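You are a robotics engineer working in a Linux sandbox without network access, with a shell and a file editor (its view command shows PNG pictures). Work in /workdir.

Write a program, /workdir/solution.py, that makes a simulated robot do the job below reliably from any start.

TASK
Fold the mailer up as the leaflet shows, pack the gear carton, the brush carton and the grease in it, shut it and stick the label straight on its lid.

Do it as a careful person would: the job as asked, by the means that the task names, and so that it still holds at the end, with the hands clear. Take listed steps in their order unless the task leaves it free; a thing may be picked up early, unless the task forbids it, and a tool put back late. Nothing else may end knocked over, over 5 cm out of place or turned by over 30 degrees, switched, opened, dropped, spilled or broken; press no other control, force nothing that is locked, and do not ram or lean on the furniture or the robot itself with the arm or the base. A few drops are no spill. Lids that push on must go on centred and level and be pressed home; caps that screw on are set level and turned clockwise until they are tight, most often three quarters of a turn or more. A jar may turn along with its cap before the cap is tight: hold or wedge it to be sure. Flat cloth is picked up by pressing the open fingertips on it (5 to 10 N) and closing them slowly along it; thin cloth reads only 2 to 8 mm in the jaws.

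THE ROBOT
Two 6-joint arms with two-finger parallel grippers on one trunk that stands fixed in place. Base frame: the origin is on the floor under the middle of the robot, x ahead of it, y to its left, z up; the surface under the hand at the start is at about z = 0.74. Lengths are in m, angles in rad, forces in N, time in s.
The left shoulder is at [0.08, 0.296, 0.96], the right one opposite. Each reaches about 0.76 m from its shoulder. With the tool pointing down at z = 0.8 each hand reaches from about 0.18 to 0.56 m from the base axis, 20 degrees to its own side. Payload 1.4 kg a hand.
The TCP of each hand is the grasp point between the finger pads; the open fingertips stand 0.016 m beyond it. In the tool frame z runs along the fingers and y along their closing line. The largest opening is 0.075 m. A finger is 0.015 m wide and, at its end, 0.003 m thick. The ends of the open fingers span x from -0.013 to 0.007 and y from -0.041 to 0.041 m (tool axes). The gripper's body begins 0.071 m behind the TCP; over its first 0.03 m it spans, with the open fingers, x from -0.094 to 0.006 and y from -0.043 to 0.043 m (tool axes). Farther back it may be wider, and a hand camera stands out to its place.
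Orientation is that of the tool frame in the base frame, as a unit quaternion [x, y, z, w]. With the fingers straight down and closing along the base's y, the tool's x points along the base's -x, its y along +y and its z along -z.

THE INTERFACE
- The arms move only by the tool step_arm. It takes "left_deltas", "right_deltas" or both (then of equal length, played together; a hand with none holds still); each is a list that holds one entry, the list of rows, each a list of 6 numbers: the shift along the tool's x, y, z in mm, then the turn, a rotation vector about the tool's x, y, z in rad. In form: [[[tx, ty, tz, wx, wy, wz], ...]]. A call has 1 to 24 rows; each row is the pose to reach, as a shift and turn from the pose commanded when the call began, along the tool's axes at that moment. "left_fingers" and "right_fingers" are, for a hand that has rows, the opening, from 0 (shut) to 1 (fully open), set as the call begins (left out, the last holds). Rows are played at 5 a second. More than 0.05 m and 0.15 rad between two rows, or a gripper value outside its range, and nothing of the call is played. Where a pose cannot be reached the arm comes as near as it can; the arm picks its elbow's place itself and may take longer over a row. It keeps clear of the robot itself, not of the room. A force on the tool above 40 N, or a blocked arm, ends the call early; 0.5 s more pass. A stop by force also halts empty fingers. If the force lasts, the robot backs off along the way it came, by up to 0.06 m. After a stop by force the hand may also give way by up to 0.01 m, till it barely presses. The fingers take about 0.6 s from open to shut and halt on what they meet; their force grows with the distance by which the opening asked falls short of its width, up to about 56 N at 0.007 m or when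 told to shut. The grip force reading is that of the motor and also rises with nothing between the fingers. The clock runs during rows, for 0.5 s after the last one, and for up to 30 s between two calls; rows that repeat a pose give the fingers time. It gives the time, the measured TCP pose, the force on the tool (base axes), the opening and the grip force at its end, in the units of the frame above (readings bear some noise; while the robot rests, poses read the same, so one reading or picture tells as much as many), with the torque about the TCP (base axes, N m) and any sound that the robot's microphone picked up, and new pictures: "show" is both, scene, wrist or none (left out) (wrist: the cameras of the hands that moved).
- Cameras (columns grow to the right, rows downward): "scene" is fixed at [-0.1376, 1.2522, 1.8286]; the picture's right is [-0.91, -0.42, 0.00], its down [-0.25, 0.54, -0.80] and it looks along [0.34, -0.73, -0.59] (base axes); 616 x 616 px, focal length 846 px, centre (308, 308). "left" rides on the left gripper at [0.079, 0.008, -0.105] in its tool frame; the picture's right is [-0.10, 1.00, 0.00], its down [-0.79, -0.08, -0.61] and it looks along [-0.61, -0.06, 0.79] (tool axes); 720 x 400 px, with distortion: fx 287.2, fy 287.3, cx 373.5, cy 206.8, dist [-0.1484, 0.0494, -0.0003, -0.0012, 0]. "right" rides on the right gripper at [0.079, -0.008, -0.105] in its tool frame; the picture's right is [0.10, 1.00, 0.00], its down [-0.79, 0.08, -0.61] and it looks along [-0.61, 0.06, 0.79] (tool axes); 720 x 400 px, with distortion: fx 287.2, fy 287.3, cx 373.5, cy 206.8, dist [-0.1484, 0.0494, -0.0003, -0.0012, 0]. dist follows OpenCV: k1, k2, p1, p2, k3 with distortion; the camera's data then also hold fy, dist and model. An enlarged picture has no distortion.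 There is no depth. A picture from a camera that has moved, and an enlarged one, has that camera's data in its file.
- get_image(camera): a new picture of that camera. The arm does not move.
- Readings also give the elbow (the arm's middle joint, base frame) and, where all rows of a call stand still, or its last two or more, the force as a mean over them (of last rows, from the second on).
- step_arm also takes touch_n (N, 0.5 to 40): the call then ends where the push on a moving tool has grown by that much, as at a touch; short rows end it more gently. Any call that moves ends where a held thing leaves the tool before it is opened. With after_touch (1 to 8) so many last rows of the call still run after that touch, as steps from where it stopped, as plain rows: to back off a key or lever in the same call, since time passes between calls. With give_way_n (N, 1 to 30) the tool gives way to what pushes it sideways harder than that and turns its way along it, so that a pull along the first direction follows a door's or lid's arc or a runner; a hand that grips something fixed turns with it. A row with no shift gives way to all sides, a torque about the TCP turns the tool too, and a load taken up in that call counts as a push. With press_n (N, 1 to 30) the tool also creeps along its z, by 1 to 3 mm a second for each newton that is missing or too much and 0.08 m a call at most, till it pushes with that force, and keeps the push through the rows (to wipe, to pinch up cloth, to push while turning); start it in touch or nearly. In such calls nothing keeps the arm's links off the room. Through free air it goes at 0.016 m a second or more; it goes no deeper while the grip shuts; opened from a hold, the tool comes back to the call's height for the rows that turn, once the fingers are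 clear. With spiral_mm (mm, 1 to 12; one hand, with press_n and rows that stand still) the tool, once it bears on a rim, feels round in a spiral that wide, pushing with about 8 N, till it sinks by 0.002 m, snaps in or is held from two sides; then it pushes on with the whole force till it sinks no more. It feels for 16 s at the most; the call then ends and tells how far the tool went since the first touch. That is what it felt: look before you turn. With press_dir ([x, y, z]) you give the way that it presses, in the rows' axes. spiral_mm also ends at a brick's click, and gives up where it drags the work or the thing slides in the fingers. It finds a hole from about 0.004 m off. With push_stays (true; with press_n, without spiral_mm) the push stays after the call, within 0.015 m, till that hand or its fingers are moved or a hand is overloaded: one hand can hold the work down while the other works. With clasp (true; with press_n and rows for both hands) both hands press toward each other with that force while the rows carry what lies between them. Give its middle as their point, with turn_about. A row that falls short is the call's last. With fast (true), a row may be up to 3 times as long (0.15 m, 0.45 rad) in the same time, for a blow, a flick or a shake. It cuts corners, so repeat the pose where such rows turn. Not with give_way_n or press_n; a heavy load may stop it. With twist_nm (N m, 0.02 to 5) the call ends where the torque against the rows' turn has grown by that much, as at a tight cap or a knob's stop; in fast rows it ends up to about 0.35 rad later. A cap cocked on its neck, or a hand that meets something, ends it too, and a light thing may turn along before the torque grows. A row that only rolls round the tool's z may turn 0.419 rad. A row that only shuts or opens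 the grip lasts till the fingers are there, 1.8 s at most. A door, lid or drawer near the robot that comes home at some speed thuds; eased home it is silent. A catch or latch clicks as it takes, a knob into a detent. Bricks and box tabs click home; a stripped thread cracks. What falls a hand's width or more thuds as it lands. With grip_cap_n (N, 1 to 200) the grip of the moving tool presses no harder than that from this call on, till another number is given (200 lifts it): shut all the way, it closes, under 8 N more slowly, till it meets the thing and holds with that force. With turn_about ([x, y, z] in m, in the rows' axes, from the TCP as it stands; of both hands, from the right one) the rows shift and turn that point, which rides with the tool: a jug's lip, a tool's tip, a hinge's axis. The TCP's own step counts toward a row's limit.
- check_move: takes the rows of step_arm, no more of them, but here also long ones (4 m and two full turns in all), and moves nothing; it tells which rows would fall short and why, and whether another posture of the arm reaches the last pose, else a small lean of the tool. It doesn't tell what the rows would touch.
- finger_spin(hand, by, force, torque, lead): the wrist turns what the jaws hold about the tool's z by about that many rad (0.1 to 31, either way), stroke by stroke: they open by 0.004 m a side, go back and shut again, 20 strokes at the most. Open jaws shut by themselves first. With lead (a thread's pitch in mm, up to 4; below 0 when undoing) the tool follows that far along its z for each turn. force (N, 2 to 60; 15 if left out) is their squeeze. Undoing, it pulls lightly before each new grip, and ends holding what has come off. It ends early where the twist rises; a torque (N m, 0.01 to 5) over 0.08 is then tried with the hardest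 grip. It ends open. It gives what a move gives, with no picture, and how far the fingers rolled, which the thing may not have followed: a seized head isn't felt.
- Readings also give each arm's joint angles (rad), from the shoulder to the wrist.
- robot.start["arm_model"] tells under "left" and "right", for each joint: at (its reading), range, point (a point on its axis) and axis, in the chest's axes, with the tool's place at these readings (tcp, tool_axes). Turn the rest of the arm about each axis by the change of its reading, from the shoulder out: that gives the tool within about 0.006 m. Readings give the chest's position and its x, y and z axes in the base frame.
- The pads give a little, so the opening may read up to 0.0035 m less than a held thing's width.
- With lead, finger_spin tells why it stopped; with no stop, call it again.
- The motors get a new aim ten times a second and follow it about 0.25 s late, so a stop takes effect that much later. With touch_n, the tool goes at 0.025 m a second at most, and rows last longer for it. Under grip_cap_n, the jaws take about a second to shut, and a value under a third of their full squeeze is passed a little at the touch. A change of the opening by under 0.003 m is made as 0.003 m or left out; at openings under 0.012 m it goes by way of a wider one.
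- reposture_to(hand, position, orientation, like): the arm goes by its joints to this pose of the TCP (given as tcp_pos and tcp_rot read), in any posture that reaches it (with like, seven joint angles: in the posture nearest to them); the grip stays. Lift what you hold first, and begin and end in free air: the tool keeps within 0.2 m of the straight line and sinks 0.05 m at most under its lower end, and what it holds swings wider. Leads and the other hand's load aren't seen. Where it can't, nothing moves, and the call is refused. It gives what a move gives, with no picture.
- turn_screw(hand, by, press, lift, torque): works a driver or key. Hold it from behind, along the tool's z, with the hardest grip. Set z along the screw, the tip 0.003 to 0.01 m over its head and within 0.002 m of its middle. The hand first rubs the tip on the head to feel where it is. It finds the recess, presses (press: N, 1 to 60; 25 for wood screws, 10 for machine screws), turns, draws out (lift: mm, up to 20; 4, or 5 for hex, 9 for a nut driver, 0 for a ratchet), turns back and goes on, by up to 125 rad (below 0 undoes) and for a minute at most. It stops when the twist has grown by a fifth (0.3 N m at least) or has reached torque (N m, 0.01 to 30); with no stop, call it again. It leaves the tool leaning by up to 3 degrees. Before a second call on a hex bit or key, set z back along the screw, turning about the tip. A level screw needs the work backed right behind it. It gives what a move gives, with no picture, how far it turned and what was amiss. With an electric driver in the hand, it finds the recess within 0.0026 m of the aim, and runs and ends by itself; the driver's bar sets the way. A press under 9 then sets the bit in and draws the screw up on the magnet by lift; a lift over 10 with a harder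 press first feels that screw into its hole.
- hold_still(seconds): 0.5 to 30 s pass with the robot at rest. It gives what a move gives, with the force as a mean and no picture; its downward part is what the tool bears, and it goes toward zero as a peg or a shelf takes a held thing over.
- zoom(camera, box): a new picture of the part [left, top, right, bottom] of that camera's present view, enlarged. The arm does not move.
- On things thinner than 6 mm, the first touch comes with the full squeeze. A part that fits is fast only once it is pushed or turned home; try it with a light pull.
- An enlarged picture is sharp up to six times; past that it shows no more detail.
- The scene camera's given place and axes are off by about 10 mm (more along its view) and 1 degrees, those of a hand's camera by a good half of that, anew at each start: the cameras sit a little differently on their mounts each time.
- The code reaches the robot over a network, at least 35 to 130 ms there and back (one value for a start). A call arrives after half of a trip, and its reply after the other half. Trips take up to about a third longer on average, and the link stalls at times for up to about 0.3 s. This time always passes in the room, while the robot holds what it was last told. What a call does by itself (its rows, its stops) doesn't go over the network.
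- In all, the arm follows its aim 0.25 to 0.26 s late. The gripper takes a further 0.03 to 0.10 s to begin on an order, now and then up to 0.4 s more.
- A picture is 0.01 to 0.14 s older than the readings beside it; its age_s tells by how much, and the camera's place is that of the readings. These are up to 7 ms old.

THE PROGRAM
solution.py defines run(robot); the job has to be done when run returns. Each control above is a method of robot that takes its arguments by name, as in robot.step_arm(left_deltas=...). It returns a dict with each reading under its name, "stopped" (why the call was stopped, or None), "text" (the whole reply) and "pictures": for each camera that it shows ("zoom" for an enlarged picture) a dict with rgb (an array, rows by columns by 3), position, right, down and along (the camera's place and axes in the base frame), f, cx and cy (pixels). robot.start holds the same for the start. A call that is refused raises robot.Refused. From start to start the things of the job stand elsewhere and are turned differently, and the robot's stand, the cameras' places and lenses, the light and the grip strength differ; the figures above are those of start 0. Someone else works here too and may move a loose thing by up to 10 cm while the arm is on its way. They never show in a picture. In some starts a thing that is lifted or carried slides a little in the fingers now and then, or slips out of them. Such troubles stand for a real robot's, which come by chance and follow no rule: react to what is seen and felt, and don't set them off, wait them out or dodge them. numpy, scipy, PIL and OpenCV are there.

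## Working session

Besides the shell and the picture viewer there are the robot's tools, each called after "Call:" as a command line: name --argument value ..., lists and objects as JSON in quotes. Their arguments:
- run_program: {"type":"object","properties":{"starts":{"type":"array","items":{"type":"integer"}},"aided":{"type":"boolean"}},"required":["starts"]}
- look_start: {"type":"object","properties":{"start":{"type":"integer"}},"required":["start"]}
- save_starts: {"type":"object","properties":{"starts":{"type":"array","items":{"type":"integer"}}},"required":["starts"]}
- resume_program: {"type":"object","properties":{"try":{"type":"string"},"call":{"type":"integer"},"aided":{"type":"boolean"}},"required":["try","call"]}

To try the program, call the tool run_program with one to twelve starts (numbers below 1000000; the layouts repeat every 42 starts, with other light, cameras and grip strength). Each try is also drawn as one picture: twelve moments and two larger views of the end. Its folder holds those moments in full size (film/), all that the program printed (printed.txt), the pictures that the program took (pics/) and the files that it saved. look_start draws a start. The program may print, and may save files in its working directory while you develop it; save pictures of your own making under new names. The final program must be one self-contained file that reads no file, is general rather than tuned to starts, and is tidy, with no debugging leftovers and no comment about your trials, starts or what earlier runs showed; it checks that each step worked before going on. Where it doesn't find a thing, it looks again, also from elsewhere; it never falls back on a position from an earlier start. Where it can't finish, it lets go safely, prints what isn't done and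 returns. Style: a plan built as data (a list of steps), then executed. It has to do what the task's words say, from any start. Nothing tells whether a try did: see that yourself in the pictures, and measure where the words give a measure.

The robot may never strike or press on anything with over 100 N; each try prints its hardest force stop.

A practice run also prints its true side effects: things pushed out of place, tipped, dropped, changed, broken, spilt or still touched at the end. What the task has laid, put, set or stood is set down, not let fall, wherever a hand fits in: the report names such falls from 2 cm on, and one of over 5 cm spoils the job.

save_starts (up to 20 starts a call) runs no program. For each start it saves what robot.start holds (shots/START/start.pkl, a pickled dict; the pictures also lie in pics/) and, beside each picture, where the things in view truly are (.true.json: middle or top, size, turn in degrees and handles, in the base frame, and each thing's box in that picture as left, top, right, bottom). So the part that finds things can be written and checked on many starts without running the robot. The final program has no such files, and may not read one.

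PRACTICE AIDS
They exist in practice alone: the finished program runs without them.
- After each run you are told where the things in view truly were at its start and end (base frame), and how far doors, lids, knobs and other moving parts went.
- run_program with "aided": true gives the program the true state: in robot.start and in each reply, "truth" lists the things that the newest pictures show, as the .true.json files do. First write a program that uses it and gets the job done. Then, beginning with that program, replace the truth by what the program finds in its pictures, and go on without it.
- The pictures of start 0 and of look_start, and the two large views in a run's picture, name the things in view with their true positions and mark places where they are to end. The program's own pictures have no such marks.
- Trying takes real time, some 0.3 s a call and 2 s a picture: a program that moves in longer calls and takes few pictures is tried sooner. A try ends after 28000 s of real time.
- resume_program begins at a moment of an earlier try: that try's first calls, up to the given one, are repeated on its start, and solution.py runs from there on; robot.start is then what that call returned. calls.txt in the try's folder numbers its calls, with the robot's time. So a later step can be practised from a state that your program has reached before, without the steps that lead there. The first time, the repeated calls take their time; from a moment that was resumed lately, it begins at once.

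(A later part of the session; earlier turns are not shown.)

```bash
cd /workdir; sed -n 255,350p src/g_moves.py; cat src/j_pilot.py
```

```text
def bend_tuck_moves(angles, peak=74):
    rest = spring_back(peak)
    return [Move({HOLDER: [(TUCK_PINCH.bent(bend), press(3)) for bend in np.linspace(0, peak, 9)]}, 0.012,
                 card={"tuck": peak}, dwell=2),
            Move({HOLDER: [TUCK_PINCH.bent(bend) for bend in np.linspace(peak, rest, 5)]}, 0.012, card={"tuck": rest})]


def on_tuck(angles, lid, tuck, force=0.0):
    """The worker's fingertips on the tuck flap's face; the push has a part toward the crease, to hold the lid up."""
    frame = panel_frames({**angles, "lid": lid, "tuck": tuck})["tuck"]
    tip = behind(frame, "tuck", (0, 255), (0, 275), (75, 50, -15))
    return tip, force * (frame[:3, 2] - frame[:3, 1] * max(0.0, np.cos(tuck * DEG)))


def lower_lid_moves(angles):
    """Swing the lid down far enough for it to spring back to half open."""
    now = angles["tuck"]
    first = on_tuck(angles, angles["lid"] - 4, now)[0]
    down = [on_tuck(angles, lid, now + lid / 6, 0.3 + lid / 110) for lid in np.linspace(angles["lid"], 76, 9)]
    up = [on_tuck(angles, lid, now)[0] for lid in (66, 55, 42, 34)]
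    return [Move({WORKER: [shifted(first, 110, 0, 25), shifted(first, 30, 0, 20), first]}, 0.02, {WORKER: 0.0}),
            Move({WORKER: down}, 0.014, card={"lid": 76}, dwell=1),
            Move({WORKER: up + [shifted(up[-1], 20, -45, 0)]}, 0.014, card={"lid": 41})]


def curl_tuck_moves(angles, peak=136):
    """The shut fingers' flaring flank pushes the tuck flap's edge toward the lid's hinge, which bends the flap under."""
    def on_edge(lid, tuck, roll, force=0.0):
        _, y, z = apply(panel_frames({**angles, "lid": lid, "tuck": tuck})["tuck"], [0, 0.2755, 0]) / MM
        return hand_at(-14, y - 12 + roll / 2, z - 22, (90, 40, -roll)), force * unit(np.array([0, HALF_DEPTH - y, WALL - z]))

    path = [on_edge(*stage) for stage in np.linspace((angles["lid"], angles["tuck"], 6, 0.8), (40, 110, 6, 2.8), 9)]
    deep = [on_edge(*stage) for stage in np.linspace((39, 118, 9, 2.9), (33, peak, 19, 3.2), 4)]
    back = slack([on_edge(*stage) for stage in ((36, 120, 10), (38, 100, 6), (38, spring_back(peak) - 8, 6))])
    first = shifted(path[0][0], 0, -12, 8)
    return [Move({WORKER: [raised(first, 40), first]}, 0.015, {WORKER: 0.0}),
            Move(BACKSTOP.bracing(path[:5]), 0.005), Move(BACKSTOP.bracing(path[5:]), 0.005, card={"tuck": 110}),
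            Move(BACKSTOP.bracing(deep), 0.005, card={"lid": 33, "tuck": peak}, dwell=1),
            Move(BACKSTOP.bracing(back + [shifted(back[-1], 0, -12, 0), shifted(back[-1], 0, -12, 55)]), 0.01,
                 card={"lid": 38, "tuck": spring_back(peak)})]


def tuck_in_moves(angles, peak=117):
    """One fingertip on the flap's face takes the lid down and curls the flap; the other then sinks the lid,
    so that the flap goes in behind the front wall, while the jaws open to take the first out of its way."""
    def leading(y, z, width=54, roll=18):
        return hand_at(12, y, z, (88, 40, -roll), (CORNER[0], width / 2))

    def curling(lid, tuck, force=0.0, down=0.0):
        face = panel_frames({**angles, "lid": lid, "tuck": tuck})["tuck"]
        _, y, z = apply(face, [0, 0.265, -CARD / 2]) / MM
        return leading(y, z + 1.4), force * face[:3, 2] + press(down)

    lid, now = angles["lid"], angles["tuck"]
    low, first = min(lid + 16, 58), curling(lid - 4, now)[0]
    dip = [curling(*stage) for stage in ((lid, now, 0.3), ((lid + low) / 2, now + 2, 1.0), (low, now + 12, 1.7))]
    curl = [curling(*stage) for stage in np.linspace((low, now + 24, 2.1, 0.4), (55, peak, 2.4, 1.4), 3)]
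    moves = [Move({WORKER: [shifted(first, 0, -10, 20), first]}, 0.012, {WORKER: 0.054}),
             Move(BACKSTOP.bracing(dip), 0.005),
             Move(BACKSTOP.bracing(curl), 0.005, card={"lid": 55, "tuck": peak}, firm=True)]
    for y, z, width, roll, forth, down in ((-44, 70, 53, 17, 1.6, 3), (-47, 64, 51, 15, 1.0, 4.2),
                                           (-53.7, 63.6, 57, 10, 0.5, 4.4), (-67, 62.5, 70, 7, 0.2, 4.6)):
        last = leading(y + 0.6 * (peak - 117), z, width, roll)
        moves.append(Move(BACKSTOP.bracing((last, np.array([0, forth, -down]))), 0.003, {WORKER: width * MM}, firm=True, rest=2))
    return moves + [Move(BACKSTOP.bracing(last), 0.003, card=lid_angles(78)),
                    Move({WORKER: [raised(last, 20), shifted(last, 0, -10, 60)]}, 0.008)]


def press_lid_moves(angles):
    contact = ("lid", (0, 208), (0, 208), {0: (60, 35, -10)})
    path = arc({**angles, "tuck": 95}, "lid", contact, min(angles["lid"], 68) - 6, 90, 2.0)
    return [Move({WORKER: [shifted(path[0][0], 0, -45, 15), raised(path[0][0], 15)]}, 0.02, {WORKER: 0.0}),
            Move({WORKER: path}, 0.005, card={"lid": 90}), Move({WORKER: (path[-1][0], press(5))}, 0.005, dwell=2),
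            Move({WORKER: [path[-1][0], raised(path[-1][0], 40)]}, 0.008)]


# ---------------------------------------------------------------- the label
# Label frame: origin in the middle of the end that stands out over the feeder, y along the label, z up.

LABEL_WIDTH, LABEL_LENGTH = 0.056, 0.080
LID_TOP = pose([0, 0, 57.2 * MM], turn([2.2 * DEG, 0, 0]))
LABEL_MIDDLE, OVERHANG, GRIPPED = 20.7, 26.7, 12.0


def label_pinch(reach, rise, slope, skew):
    """Fingertip pose in the label frame: so far in from the end and so high (mm), pointing down the slope."""
    return pose(np.array([0, reach, rise]) * MM, hand_axes(90, skew, slope - 90))


def take_label_moves(slope, skew):
    """The lower finger goes under the label's free end and bends it up at the feeder's edge while the jaws shut."""
    def lifting(bend, width):
        cos, sin = np.cos(slope * DEG), np.sin(slope * DEG)
        return label_pinch(OVERHANG * (1 - np.cos(bend * DEG)) + GRIPPED * cos + width / 2 * sin,
                           OVERHANG * np.sin(bend * DEG) - GRIPPED * sin + width / 2 * cos, slope, skew)


# ---------------------------------------------------------------- through free air

ROOMY = 0.035
JOINT_WEIGHTS = np.array([1.0, 1.0, 0.8, 0.6, 0.6, 0.5])
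NO_LOAD = np.zeros((0, 4))
ITEM_LOAD = np.array([(x, y, -5, 14) for x in (-12, 12) for y in (-16, 16)]) * MM
LABEL_LOAD = np.array([(x, 0, z, 14) for x in (-16, 16) for z in (10, 35, 58)]) * MM


def in_wrist_view(cameras, points):
    """For each pose of a hand's camera, which points it sees past its own fingers."""
    local = (points - cameras[:, None, :3, 3]) @ cameras[:, :3, :3]
    x, y = np.moveaxis(local[..., :2] / np.maximum(local[..., 2:], 1e-3), -1, 0)
    return (np.abs(x) < 1.25) & (y > -0.68) & (y < 0.55) & (np.abs(x) > 0.6 * y + 0.03)


class Pilot:
    """Takes the hands from place to place, clear of the room and of each other."""

    def __init__(self, rig, room, scene_eye):
        self.rig, self.room, self.scene_eye = rig, room, scene_eye
        self.loads, self.ceiling = {name: NO_LOAD for name in HANDS}, BENCH
        self.random = np.random.default_rng(0)

    def bulk(self, name, q=None, width=0.0):
        arm = self.rig.arms[name]
        q, width = (arm.posture[None], arm.width) if q is None else (q, width)
        return arm.linkage.balls(q, np.vstack([hand_balls(width), self.loads[name]]), whole=True)

    def gaps(self, name, q, width=0.0):
        """The least gap to anything in each of these postures."""
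        balls = self.bulk(name, q, width)
        lower, upper = balls[:, :-len(UPPER_ARM)], balls[:, -len(UPPER_ARM):]
        over_shoulder = np.linalg.norm(lower[:, ARM_BALLS - 1, :2] - self.rig.arms[name].linkage.foot, axis=1) - 0.08
        return np.min([least_gaps(self.room.blocks + self.room.loose_blocks, lower[:, 2:]),
                       (lower[..., 2] - lower[..., 3]).min(1) - self.ceiling, over_shoulder,
                       ball_gaps(lower[:, 3:], self.bulk(other_hand(name))) - 0.012, ball_gaps(lower[:, ARM_BALLS:], upper)], 0)

    @staticmethod
    def along(corners, count):
        """Postures at even steps along each of these broken lines."""
        shares = np.linspace(0, corners.shape[1] - 1, count)
        k = np.minimum(shares.astype(int), corners.shape[1] - 2)
        return corners[:, k] + (shares - k)[:, None] * (corners[:, k + 1] - corners[:, k])

    def way(self, name, first, last, width):
        """Corners of a clear and short way between two postures."""
        arm = self.rig.arms[name]
        ends = self.gaps(name, np.array([first, last]), width)
        low = np.min([arm.linkage.low + arm.errors[:6] + [0.15, 0.15, 0.15, 0.15, 0.35, 0.15], first, last], 0)
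        high = np.max([arm.linkage.high + arm.errors[:6] - [0.15, 0.15, 0.15, 0.15, 0.35, 0.15], first, last], 0)

        def rate(ways):
            q = self.along(ways, 37)
            gaps = self.gaps(name, q.reshape(-1, 6), width).reshape(len(ways), -1)
            steps = np.linalg.norm(np.diff(q, axis=1) * JOINT_WEIGHTS, axis=2)
            gone = np.c_[np.zeros(len(ways)), steps.cumsum(1)]
            wanted = np.minimum(ROOMY, np.minimum(ends[0] + 0.12 * gone, ends[1] + 0.12 * (gone[:, -1:] - gone)))
            short = np.maximum(wanted - gaps, 0)[:, 1:] / 0.008
            safe = (gaps > np.minimum(0.003, ends.min() - 0.003)).all(1)
            return gone[:, -1] + (short ** 2 * steps).sum(1) + 5 * ~safe, short.max(1), safe

        ways = np.linspace(first, last, 4)[None]
        for attempt in range(16):
            costs, short, safe = rate(ways)
            k = costs.argmin()
            if safe[k] and (short[k] < (0.6 if attempt < 2 else 1.2) or attempt > 4):
                return ways[k]
            ways = np.repeat(ways[k][None], 48, 0)
            spread = self.random.choice([0.05, 0.12, 0.25, 0.5], (47, 1, 1)) / JOINT_WEIGHTS
            ways[1:, 1:3] += spread * (self.random.normal(size=(47, 1, 6)) + self.random.normal(size=(47, 2, 6))) / 2
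            if attempt == 0:
                for row, rise in enumerate((40, 80, 130, 180), 1):
                    ways[row, 1:3] = arm.linkage.joints(raised(arm.linkage.tips(np.array([first, last])), rise))
            ways = np.where(np.isnan(ways), ways[0], ways).clip(low, high)
        raise Failed(f"the {name} hand finds no free way")

    def path(self, name, goal, width):
        """Fingertip poses, a row apart, that lead to the goal."""
        arm = self.rig.arms[name]
        last = arm.linkage.joints(goal[None])[0]
        if not np.isfinite(last).all():
            raise Failed(f"the {name} hand can't reach {np.round(goal[:3, 3], 3)}")
        first = arm.linkage.joints(arm.aim[None])[0]
        first = first if np.abs(first - arm.posture).max() < 0.3 else arm.posture
        if np.abs(last - first).max() < 0.12:
            return [goal]
        q = self.along(self.way(name, first, last, width)[None], 151)[0]
        tips = arm.linkage.tips(q)
        steps = np.array([twist(inverse(a) @ b) for a, b in zip(tips, tips[1:])])
        rows = np.max([np.linalg.norm(steps[:, :3], axis=1) / 0.034, np.linalg.norm(steps[:, 3:], axis=1) / 0.098,
                       np.abs(np.diff(q, axis=0)).max(1) / 0.14], 0).cumsum()
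        marks = np.linspace(0, rows[-1], int(np.ceil(rows[-1])) + 1)[1:-1]
        return [tips[k] for k in np.searchsorted(rows, marks) + 1] + [goal]

    def fly(self, name, goal, width=None, rest=1):
        """A stop leaves the commanded pose in doubt; it shows once the hand rests in free air."""
        arm = self.rig.arms[name]
        carrying = len(self.loads[name]) > 0
        fingers = {} if carrying or width is None else {name: width}
        self.rig.move({name: self.path(name, goal, max(arm.width, width or 0.0))}, 0.04, fingers, max(rest, 2 * arm.unsure), carrying)
        if arm.unsure and np.abs(arm.q - arm.q_aim).max() > 0.012:
            arm.resync()
            self.rig.move({name: goal}, 0.02, rest=2, carrying=carrying)
        arm.unsure = False

    def hiding(self, name, q, points):
        """The share of these points that the arm hides from the scene camera in each posture."""
        return balls_hide(self.bulk(name, q), np.tile(self.scene_eye, (len(q), 1)), points).mean(1)

    def effort(self, name, q):
        return np.linalg.norm((q - self.rig.arms[name].posture) * JOINT_WEIGHTS, axis=1)

    def distance_to_box(self, name):
        return np.linalg.norm((self.rig.arms[name].tip - self.room.box)[:3, 3])

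    def usable(self, name, tips, gap, most):
        """Some of these poses that the hand can take with this gap to everything, and their postures."""
        q, margin = self.room.postures(name, tips)
        keep = np.flatnonzero(margin > 0.012)[:4 * most]
        keep = keep[self.gaps(name, q[keep]) > gap][:most] if len(keep) else keep
        return tips[keep], q[keep]

    def outlooks(self, name, target, nearest, farthest, most=150):
        """Poses from which the hand's camera looks at a place from all round."""
        count = 3000
        azimuth, roll = self.random.uniform(-np.pi, np.pi, (2, count))
        slant = np.arccos(self.random.uniform(0.55, 1, count))
        axes = turns(2, azimuth) @ turns(1, np.pi - slant) @ turns(2, roll)
        cameras = np.tile(np.eye(4), (count, 1, 1))
        cameras[:, :3, 3] = target - axes[:, :, 2] * self.random.uniform(nearest, farthest, (count, 1))
        cameras[:, :3, :3] = axes @ turns(0, -self.random.uniform(0.2, 0.4, count))
        arm = self.rig.arms[name]
        return self.usable(name, np.concatenate([arm.aim[None], cameras @ inverse(arm.camera)]), 0.028, most)

    def vantage(self, name, points, nearest, farthest, tried=()):
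        """The pose from which the hand's camera sees these points best, while the scene camera sees them too.
        It keeps away from the places that the camera has tried."""
        tips, q = self.outlooks(name, points.mean(0), nearest, farthest)
        if not len(tips):
            raise Failed(f"the {name} hand finds no place to look from")
        cameras = tips @ self.rig.arms[name].camera
        eyes = cameras[:, :3, 3]
        seen = in_wrist_view(cameras, points) & ~balls_hide(self.bulk(other_hand(name)), eyes, points)
        if self.room.box is not None:
            stack = self.room.box @ panel_stack(self.room.angles)
            seen &= np.array([card_hits(stack, eye, points)[1] > -3 * MM for eye in eyes])
        worth = seen.mean(1) - 0.35 * self.hiding(name, q, points) - 0.07 * self.effort(name, q) \
            - 0.6 * np.linalg.norm(eyes - points.mean(0), axis=1) \
            - sum(5 * (0.14 - np.linalg.norm(eyes - eye, axis=1)).clip(0) for eye in tried)
        best = np.argsort(-worth)[:16]
        direct = self.along(np.stack([np.tile(self.rig.arms[name].posture, (len(best), 1)), q[best]], 1), 10)
        gaps = self.gaps(name, direct.reshape(-1, 6)).reshape(len(best), -1)
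        return tips[best[(worth[best] - 8 * (np.minimum(gaps[:, 0], 0.02) - gaps.min(1)).clip(0, 0.04)).argmax()]]

    def berth(self, name):
        """A pose out at the arm's own side that leaves the scene camera its view of the bench."""
        side = self.rig.arms[name].side
        tips = np.array([pose([0.06 + reach * np.cos(swing * DEG), side * (0.3 + reach * np.sin(swing * DEG)), height],
                              tool_axes(side * swing, lean, side * swing))
                         for swing in (55, 70, 85) for reach in (0.22, 0.3, 0.38) for height in (0.9, 0.96) for lean in (0, 25)])
        tips, q = self.usable(name, tips, 0.03, len(tips))
        bench = np.array([(x, y, BENCH + 0.04) for x in np.linspace(0.26, 0.6, 8) for y in np.linspace(-0.35, 0.4, 16)])
        return tips[(self.hiding(name, q, bench) + 0.02 * np.abs(q[:, 0] - LEVEL[0])).argmin()]
```

```bash
cd /workdir; cat src/m_job.py src/n_survey.py
```

```text
# ---------------------------------------------------------------- the robot at work

def apart(a, b):
    """How far two poses on the bench differ, a turn counting as its sweep at 0.15 m."""
    return max(np.linalg.norm((a - b)[:2, 3]), 0.15 * abs(wrap(heading(a) - heading(b))))


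Cargo = namedtuple("Cargo", "name grasp origin")
BENCH_GRID = np.mgrid[0.22:0.73:0.04, -0.5:0.53:0.04, BENCH:BENCH + 1].reshape(3, -1).T
PATCH = np.vstack([_disc(diameter, 0)[::4] for diameter in (35, 80, 140)])
BOX_INSIDE = np.mgrid[-80:81:4, -48:49:4, 16:17].reshape(3, -1).T * MM


class Job:
    """What the robot knows of the bench, and its means to look and to act."""

    def __init__(self, robot):
        self.rig = Rig(robot)
        self.scene_view = View(robot.start["pictures"]["scene"])
        self.survey = Survey(self.rig.arms, self.scene_view.frame)
        self.room = Room(self.rig.arms)
        self.pilot = Pilot(self.rig, self.room, self.scene_view.frame[:3, 3])
        self.berths, self.grip, self.anchor, self.cargo, self.fumbled = {}, None, None, None, None
        self.locked, self.packed, self.packing_cast = set(), set(), None

    # ---- looking

    def camera_pose(self, camera):
        return self.survey.scene if camera == "scene" else self.rig.arms[camera].tip @ self.rig.arms[camera].camera

    def look(self, camera):
        view = self.rig.look(camera)
        view.frame, view.camera = self.camera_pose(camera), camera
        return view

    def zoom(self, points):
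        """An enlarged scene picture of these points."""
        side = self.scene_view.rgb.shape[0]
        pixels = np.nan_to_num(self.scene_view.project(points, self.survey.scene))
        half = np.clip(np.ptp(pixels, axis=0).max() / 2 + 12, side / 10, side / 2 - 1)
        middle = np.clip((pixels.min(0) + pixels.max(0)) / 2, half, side - half)
        view = self.rig.zoom("scene", np.r_[middle - half, middle + half])
        view.frame, view.camera = self.survey.scene @ inverse(self.survey.given) @ view.frame, "scene"
        return view

    def look_at(self, name, points, nearest=0.22, farthest=0.36, tried=()):
        self.fly(name, self.pilot.vantage(name, points, nearest, farthest, tried), 0.0, rest=2)
        return self.look(name)

    def card_points(self, creases=()):
        """Points on the mailer, more of them on what these creases swing."""
        frames = panel_frames(self.room.angles)
        return np.vstack([apply(self.room.box @ frames[name], CARD_POINTS[name][::24 if name in creases else 90])
                          for name in PANELS])

    def sightings(self, *views):
        balls = np.vstack([self.pilot.bulk(name)[0] for name in HANDS]).astype(float)
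        return [Sighting(view, balls, 2.5 if view.camera in self.holders else 1.0) for view in views]

    def measure(self, sightings, creases=()):
        """Fit the mailer to some pictures, searching all round if it has been moved; returns the fit if it is sound."""
        room, back, score = self.room, self.room.angles["back"], attrgetter("score")
        fit = MailerFit(sightings, room.box, room.angles, creases, self.locked)
        if not fit.sound:
            sightings = sightings + self.sightings(self.look("scene"))
            fit = max([fit] + [MailerFit(sightings, box, room.angles, creases, self.locked)
                               for box in likely_places(sightings, room.box, room.angles)], key=score)
        if not fit.sound and 15 < back < 50:
            fit = max([MailerFit(sightings, room.box, {**room.angles, "back": back + more}, rocked=True) for more in (-4, 0, 4)], key=score)
        if fit.sound:
            room.box, room.angles = fit.flat, {**fit.angles, **lid_angles(fit.angles["lid"])}
            return fit

    def lock(self, angles):
        """From now on these creases are known to stay at these angles."""
        self.locked |= set(angles)
        self.room.angles = {**self.room.angles, **angles}

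    def inspect(self, name, creases=()):
        """Measure the mailer, and above all these creases, with a free hand's camera and the others.
        What doesn't show well is looked at again from elsewhere."""
        sightings, eyes, unseen, fit = [], [], creases, None
        for _ in range(3):
            points = self.card_points(unseen)
            view = self.look_at(name, points, tried=eyes)
            eyes.append(view.frame[:3, 3])
            sightings = sightings[:1] * bool(fit) + self.sightings(view, self.zoom(points), *map(self.look, self.holders))
            fit = self.measure(sightings, creases)
            unseen = fit.unseen(creases) if fit else creases
            if fit and (not unseen or len(eyes) > 1):
                break
        if not fit:
            raise Failed("the mailer can't be made out")

    def notice(self, name, view):
        """Look for an item or the label in a picture, near its last place first."""
        kind, room = KINDS[name], self.room
        last = room.place_of(name)
        place = None if last is None else spot(view, kind, last[:2, 3] - 0.06, last[:2, 3] + 0.06)
        if place is None:
            place = spot(view, kind, (0.18, -0.6), (0.78, 0.6))
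        if place is None:
            return False
        if name == "label":
            place = place @ flat_pose(0, 0, np.pi * (place[0, 1] < 0))
            room.label = place @ pose([0, -LABEL_LENGTH / 2, kind.size[2]])
            room.feeder = Thing(place @ pose([0, 0.0425, 0]), (0.12, 0.118, 0.075))
        else:
            turned = 0.0 if last is None else heading(last) - heading(place)
            turned = turned if kind.ring is not None else np.pi * round(turned / np.pi)
            room.items[name] = Thing(place @ flat_pose(0, 0, turned), kind.size)
        return True

    def find(self, name):
        """Search for an item or the label: at its last place, from the scene camera, then wherever it may have been missed."""
        known, grid, eyes = self.room.place_of(name), BENCH_GRID + UP * KINDS[name].size[2], []
        odds = np.where(grid[:, 1] * self.rig.arms[LABELLER if name == "label" else PACKER].side > 0, 1.0, 0.2)

        def from_hand(place):
            view = self.look_at(HANDS[int(place[1] < 0)], place + PATCH, 0.25, 0.42, eyes[-1:])
            eyes.append(view.frame[:3, 3])
            whole = in_wrist_view(view.frame[None], (grid[:, None] + _disc(90, 0)[::8]).reshape(-1, 3)).reshape(-1, 4).all(1)
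            odds[whole & (np.linalg.norm(grid - eyes[-1], axis=1) < 0.45)] *= 0.1
            return view

        def from_scene():
            for hand in HANDS:
                self.park(hand)
            self.rig.wait(0.5)
            return self.look("scene")

        def likeliest():
            near = np.linalg.norm(grid[:, None] - grid, axis=2) < 0.1
            best = (near @ odds).argmax()
            odds[near[best]] *= 0.5
            return from_hand(grid[best])

        for look in ([partial(from_hand, known[:3, 3])] * 2 if known is not None else []) + [from_scene] + [likeliest] * 16:
            with suppress(Failed):
                if self.notice(name, look()):
                    return
        raise Failed(f"the {name} is nowhere to be seen")

    # ---- moving

    @property
    def holders(self):
        return [self.grip.cast.hand(role) for role in self.grip.hold.roles] if self.grip else []

    def park(self, name):
        if name not in self.berths:
            self.berths[name] = self.pilot.berth(name)
        if np.abs(self.rig.arms[name].aim - self.berths[name]).max() > 0.05:
            self.pilot.fly(name, self.berths[name], 0.0, rest=0)

    def make_way(self, name, tips):
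        """Park the other hand if it is idle and in the way of these poses."""
        other = other_hand(name)
        q = self.rig.arms[name].linkage.joints(np.array(tips))
        if other not in self.holders and (ball_gaps(self.pilot.bulk(name, q, 0.04), self.pilot.bulk(other)) < 0.03).any():
            self.park(other)

    def fly(self, name, goal, width=None, rest=0):
        self.make_way(name, [blend(self.rig.arms[name].aim, goal, 0.5), goal])
        self.pilot.fly(name, goal, width, rest)

    def play(self, moves, frame=None):
        """Play moves given in a frame: the box's unless told otherwise, and for a hand that holds on, its anchor."""
        frame, clicks = self.room.box if frame is None else frame, self.rig.clicks
        frames = {name: self.anchor if name in self.holders and self.grip.hold is not BACKSTOP else frame for name in HANDS}
        movers = [name for name in HANDS if any(name in move.paths for move in moves)]
        if len(movers) == 1:
            self.make_way(movers[0], [frames[movers[0]] @ tip for move in moves for tip, _ in move.paths[movers[0]]])
        arrived = set(self.holders)
        for move in moves:
            if move.clicks and self.rig.clicks >= clicks + move.clicks:
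                continue
            paths = {name: [(frames[name] @ tip, frames[name][:3, :3] @ push) for tip, push in path]
                     for name, path in move.paths.items()}
            for name in [name for name in paths if name not in arrived]:
                arrived.add(name)
                if self.rig.arms[name].unsure or np.abs(self.rig.arms[name].aim - paths[name][0][0]).max() > 0.05:
                    self.pilot.fly(name, paths[name][0][0], move.fingers.get(name))
            self.rig.move(paths, move.pace, move.fingers, **move.options)
            self.room.angles = {**self.room.angles, **move.card}
            for name, path in paths.items():
                self.verify(name, move, *path[-1])
                if move.taps:
                    frames[name] = self.room.box = self.feel(name, path[-1][0], move.taps) @ frames[name]
            if move.dwell:
                self.rig.wait(move.dwell)

    def verify(self, name, move, tip, push):
        arm = self.rig.arms[name]
        if move.exact:
            self.rig.settle(name, tip, push)
        if move.firm and name not in self.holders and np.linalg.norm((arm.aim - arm.tip)[:3, 3]) > 0.012:
            raise Failed(f"the {name} hand slid off")
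        if move.span and not move.span[0] < arm.width < move.span[1]:
            raise Failed(f"the {name} hand has no proper grip")

    def feel(self, name, over, offsets):
        """Tap the card at these offsets ahead of a pose till the fingertips sink into slots; returns the shift to there."""
        arm, heights = self.rig.arms[name], []
        for offset in offsets:
            shift = pose(-unit(over[:3, 0] * [1, 1, 0]) * offset * MM)
            down = raised(shift @ over, -3)
            self.rig.move({name: [shift @ over, shift @ over, down, (down, press(4))]}, 0.005, rest=2)
            heights.append(arm.tip[2, 3])
            if heights[-1] < np.median(heights[:-1] or heights) - 1 * MM:
                return shift
            self.rig.move({name: [down, shift @ over]}, 0.005, rest=0)
        raise Failed(f"the {name} hand doesn't find the slots")

    def approach(self, name, moves):
        """Go to where a hand's moves begin and look at the mailer from there, since someone may have moved it."""
        first = next(move for move in moves if name in move.paths)
        for _ in range(3):
            seen = self.room.box
            self.fly(name, seen @ first.paths[name][0][0], 0.0, rest=2)
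            if not self.measure(self.sightings(self.look(name), self.zoom(self.card_points()))):
                self.inspect(name)
            if apart(seen, self.room.box) < 0.015:
                break

    def take(self, grip):
        if grip == self.grip:
            return
        self.leave()
        if grip.hold:
            cast, hold = grip
            self.approach(cast.hand(HOLDER), cast.moves(hold.take(cast.angles(self.room.angles))))
            self.play(cast.moves(hold.take(cast.angles(self.room.angles))))
            self.grip, self.anchor = grip, self.room.box

    def leave(self):
        if self.grip:
            self.play(self.grip.cast.moves(self.grip.hold.leave(self.grip.cast.angles(self.room.angles))))
            self.grip = None

    def carry(self, leg):
        """Take the mailer along a leg of its route, and correct what it then is off by."""
        cast, hold = leg.grip
        self.take(leg.grip)
        if WORKER not in hold.roles:
            self.park(cast.worker)
        for boxes in (leg.boxes[1:], leg.boxes[-1:]):
            mirror = MIRROR if cast.side < 0 else np.eye(4)
            shifts = [inverse(self.anchor) @ box @ inverse(self.room.box) @ self.anchor for box in boxes]
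            self.play(cast.moves([hold.carry([mirror @ shift @ mirror for shift in shifts])]))
            self.anchor, self.room.box = self.anchor @ shifts[-1], boxes[-1]
            self.play(cast.moves(hold.take(self.room.angles)[-1:]))
            if WORKER in hold.roles:
                self.leave()
            self.inspect(cast.worker)
            if self.grip is None or apart(self.room.box, boxes[-1]) < 0.006:
                break

    def pick_up(self, name, choose):
        """Hover over an item till it is seen to lie still, then lift it. Choose gives a grasp and what goes with it."""
        for _ in range(4):
            grasp, rest = choose()
            planned, cast = self.room.items[name].frame, Cast(grasp.hand, 1)
            self.play(cast.moves([hover_move(grasp.tip, grasp.width)]), planned @ grasp.skew)
            if not self.notice(name, self.look(grasp.hand)):
                self.find(name)
            elif apart(planned, self.room.items[name].frame) < 0.02:
                place, self.fumbled = self.room.items[name].frame @ grasp.skew, name
                self.play(cast.moves(pick_moves(grasp.tip, grasp.width)), place)
                self.pilot.loads[grasp.hand], self.cargo, self.fumbled = ITEM_LOAD, Cargo(name, grasp, place), None
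                del self.room.items[name]
                return rest
        raise Failed(f"the {name} doesn't lie where it was seen")

    def unload(self):
        self.pilot.loads[self.cargo.grasp.hand], self.cargo = NO_LOAD, None

    def put_on_bench(self, place):
        name, grasp, _ = self.cargo
        self.play(Cast(grasp.hand, 1).moves(put_moves(grasp.tip, grasp.width, 35)), place)
        self.unload()
        self.room.items[name] = Thing(place, KINDS[name].size)

    def set_aside(self, name, box, angles, sweeps):
        self.leave()
        self.put_on_bench(self.pick_up(name, partial(side_place, self.room, name, box, angles, sweeps)))

    def locate(self, name):
        """Find out where an item that has left the hand has got to: into the box, or else onto the bench."""
        inside, eyes = apply(self.room.box, BOX_INSIDE), []
        for _ in range(2 if len(self.locked) >= 2 * len(LOCKED) else 0):
            view = self.look_at(min(HANDS, key=self.pilot.distance_to_box), inside[::23], 0.2, 0.3, eyes)
            eyes.append(view.frame[:3, 3])
            if KINDS[name].shows(view.colours(view.project(inside)[None])).sum() > 18:
                self.packed.add(name)
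                return
        self.find(name)
        if (np.abs(apply(inverse(self.room.box), self.room.items[name].frame[:3, 3])) < BOX_INSIDE.max(0))[:2].all() and eyes:
            self.packed.add(name)
            del self.room.items[name]

    # ---- after a setback

    def lift_clear(self, name):
        """Take the load off a hand that is near something, open it unless it carries, and lift it."""
        arm = self.rig.arms[name]
        if self.pilot.gaps(name, arm.posture[None], arm.width)[0] < 0.02:
            width = min(arm.width + 0.018, 0.075) if arm.width > 0.0005 else 0.0
            with suppress(Failed):
                self.rig.move({name: arm.tip}, fingers={} if len(self.pilot.loads[name]) else {name: width}, grip_cap_n=200, rest=2)
            way = UP if len(self.pilot.loads[name]) else unit(UP - arm.aim[:3, 2])
            for _ in range(3):
                with suppress(Failed):
                    self.rig.move({name: pose(0.025 * way) @ arm.aim}, 0.013, rest=0)

    def let_go(self):
        """Free both hands: the mailer is set down, and an item that is still in the fingers goes back to its place."""
        if self.cargo:
            arm = self.rig.arms[self.cargo.grasp.hand]
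            if arm.width < self.cargo.grasp.width + 0.004:
                self.rig.move({arm.name: arm.aim}, fingers={arm.name: 0.0}, grip_cap_n=18, rest=6)
            if not 0.012 < arm.width < self.cargo.grasp.width + 0.004:
                self.unload()
        holder = self.grip.cast.hand(HOLDER) if self.grip and WORKER not in self.grip.hold.roles else None
        for name in HANDS:
            if name != holder:
                self.lift_clear(name)
        if holder:
            held = self.rig.arms[holder].aim @ inverse(self.grip.cast.tip(self.grip.hold.tip))
            if held[2, 2] > 0.98 and apart(held, self.anchor) > 0.02:
                self.anchor = self.room.box = flat_pose(*held[:2, 3], heading(held), self.anchor[2, 3])
            try:
                self.leave()
            except Failed:
                self.lift_clear(holder)
        self.grip = None
        if self.cargo:
            self.put_on_bench(self.cargo.origin)

    def take_stock(self, creases):
        """Look the mailer over, and find any item that has gone astray."""
        self.inspect(min((name for name in HANDS if not len(self.pilot.loads[name])), key=self.pilot.distance_to_box), creases)
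        if self.fumbled:
            self.find(self.fumbled)
            self.fumbled = None
        for name in ITEMS:
            if name not in self.room.items and name not in self.packed:
                self.locate(name)


# ---------------------------------------------------------------- getting to know the bench and the arms

def sight_blank(job, view, camera):
    """If a picture shows the flat blank, add it to the survey; returns how far from its known place it seemed."""
    survey = job.survey
    found = lock_on_blank(view, view.frame, survey.blank() if survey.places else None)
    if not found:
        return None
    seen = view.frame @ inverse(found[0])
    if not survey.places:
        survey.new_place(seen)
    off = apart(seen, survey.blank())
    if camera == "scene" and off > 0.005 and any(sighting[0] == "scene" for sighting in survey.sightings):
        survey.new_place(seen)
    elif camera != "scene" and off > 0.02 and len(survey.sightings) > 3:
        sight_blank(job, job.look("scene"), "scene")
    survey.add(camera, *found)
    survey.solve()
    job.room.box = survey.blank()
    return off


def find_blank(job):
    """Find the flat blank in the first pictures, park the hands and look again."""
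    views = {camera: View(picture) for camera, picture in job.rig.robot.start["pictures"].items()}
    for camera in ("scene",) + HANDS:
        sight_blank(job, views[camera], camera)
    job.pilot.ceiling = BENCH + 0.06
    for name in HANDS:
        job.park(name)
    job.rig.wait(0.5)
    sight_blank(job, job.look("scene"), "scene")
    for name in HANDS * 2:
        if job.room.box is None:
            sight_blank(job, job.look_at(name, [0.4, 0, BENCH] + _disc(400, 0), 0.3, 0.42), name)
    if job.room.box is None:
        raise Failed("the mailer is nowhere to be seen")
    sight_blank(job, job.zoom(job.card_points()), "scene")


def note_limits(job, views):
    edge, leaflet = bench_limits(views)
    job.room.edge = edge or TRUNK[0].frame[0, 3] + TRUNK[0].half[0] + 0.02
    job.room.leaflet = leaflet or Thing(job.room.box @ flat_pose(0, 0, -heading(job.room.box)) @ pose([0.38, 0, 0]), (0.15, 0.7, 0.3))


def calibrate(job, name, pictures=12):
    """Look at the blank from the postures that tell most about an arm's errors; returns the pictures."""
    arm, random, count = job.rig.arms[name], job.pilot.random, 2500
    places = random.uniform([0.24, -0.08, 0.83], [0.52, 0.26, 0.90], (count, 3)) * [1, arm.side, 1]
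    radials = np.degrees(np.arctan2(*(places[:, :2] - arm.linkage.foot).T[::-1]))
    stances = random.uniform([-100, 0, -140], [100, 50, 140], (count, 3)) + radials[:, None] * [1, 0, 1]
    tips = np.array([pose(place, tool_axes(*stance)) for place, stance in zip(places, stances)])
    tips = tips[in_wrist_view(tips @ arm.camera, apply(job.room.box, RIM_POINTS[::4])).mean(1) > 0.5]
    tips, postures = job.pilot.usable(name, tips, 0.025, 120)
    slopes = [arm.camera_model(q)[1] / np.array([6e-4] * 3 + [1.5e-3] * 3)[:, None] for q in postures]
    first, views, used = HANDS.index(name) * len(ERROR_MEAN), [], np.zeros(len(tips), bool)
    while len(views) < pictures and used.sum() < min(len(tips), 2 * pictures):
        covariance = job.survey.covariance[first:, first:][:len(ERROR_MEAN), :len(ERROR_MEAN)]
        gains = np.array([np.linalg.slogdet(np.eye(6) + slope @ covariance @ slope.T)[1] for slope in slopes])
        k = (gains - 0.3 * job.pilot.effort(name, postures) - 99 * used).argmax()
        used[k] = True
        with suppress(Failed):
            job.fly(name, tips[k], 0.0, rest=2)
            view = job.look(name)
            if sight_blank(job, view, name) is not None:
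                view.frame = job.camera_pose(name)
                views.append(view)
    job.park(name)
    return views


def get_ready(job):
    """Measure the bench, the arms' errors and the places of all things."""
    find_blank(job)
    note_limits(job, [job.look("scene")])
    views = [view for name in HANDS for view in calibrate(job, name)[-5:]]
    job.rig.wait(0.5)
    views.append(job.look("scene"))
    sight_blank(job, views[-1], "scene")
    note_limits(job, views)
    missing = [name for name in KINDS if not any(job.notice(name, view) for view in reversed(views))]
    for name in sorted(missing, key=lambda name: name != "label"):
        job.find(name)
    job.pilot.ceiling = BENCH
```

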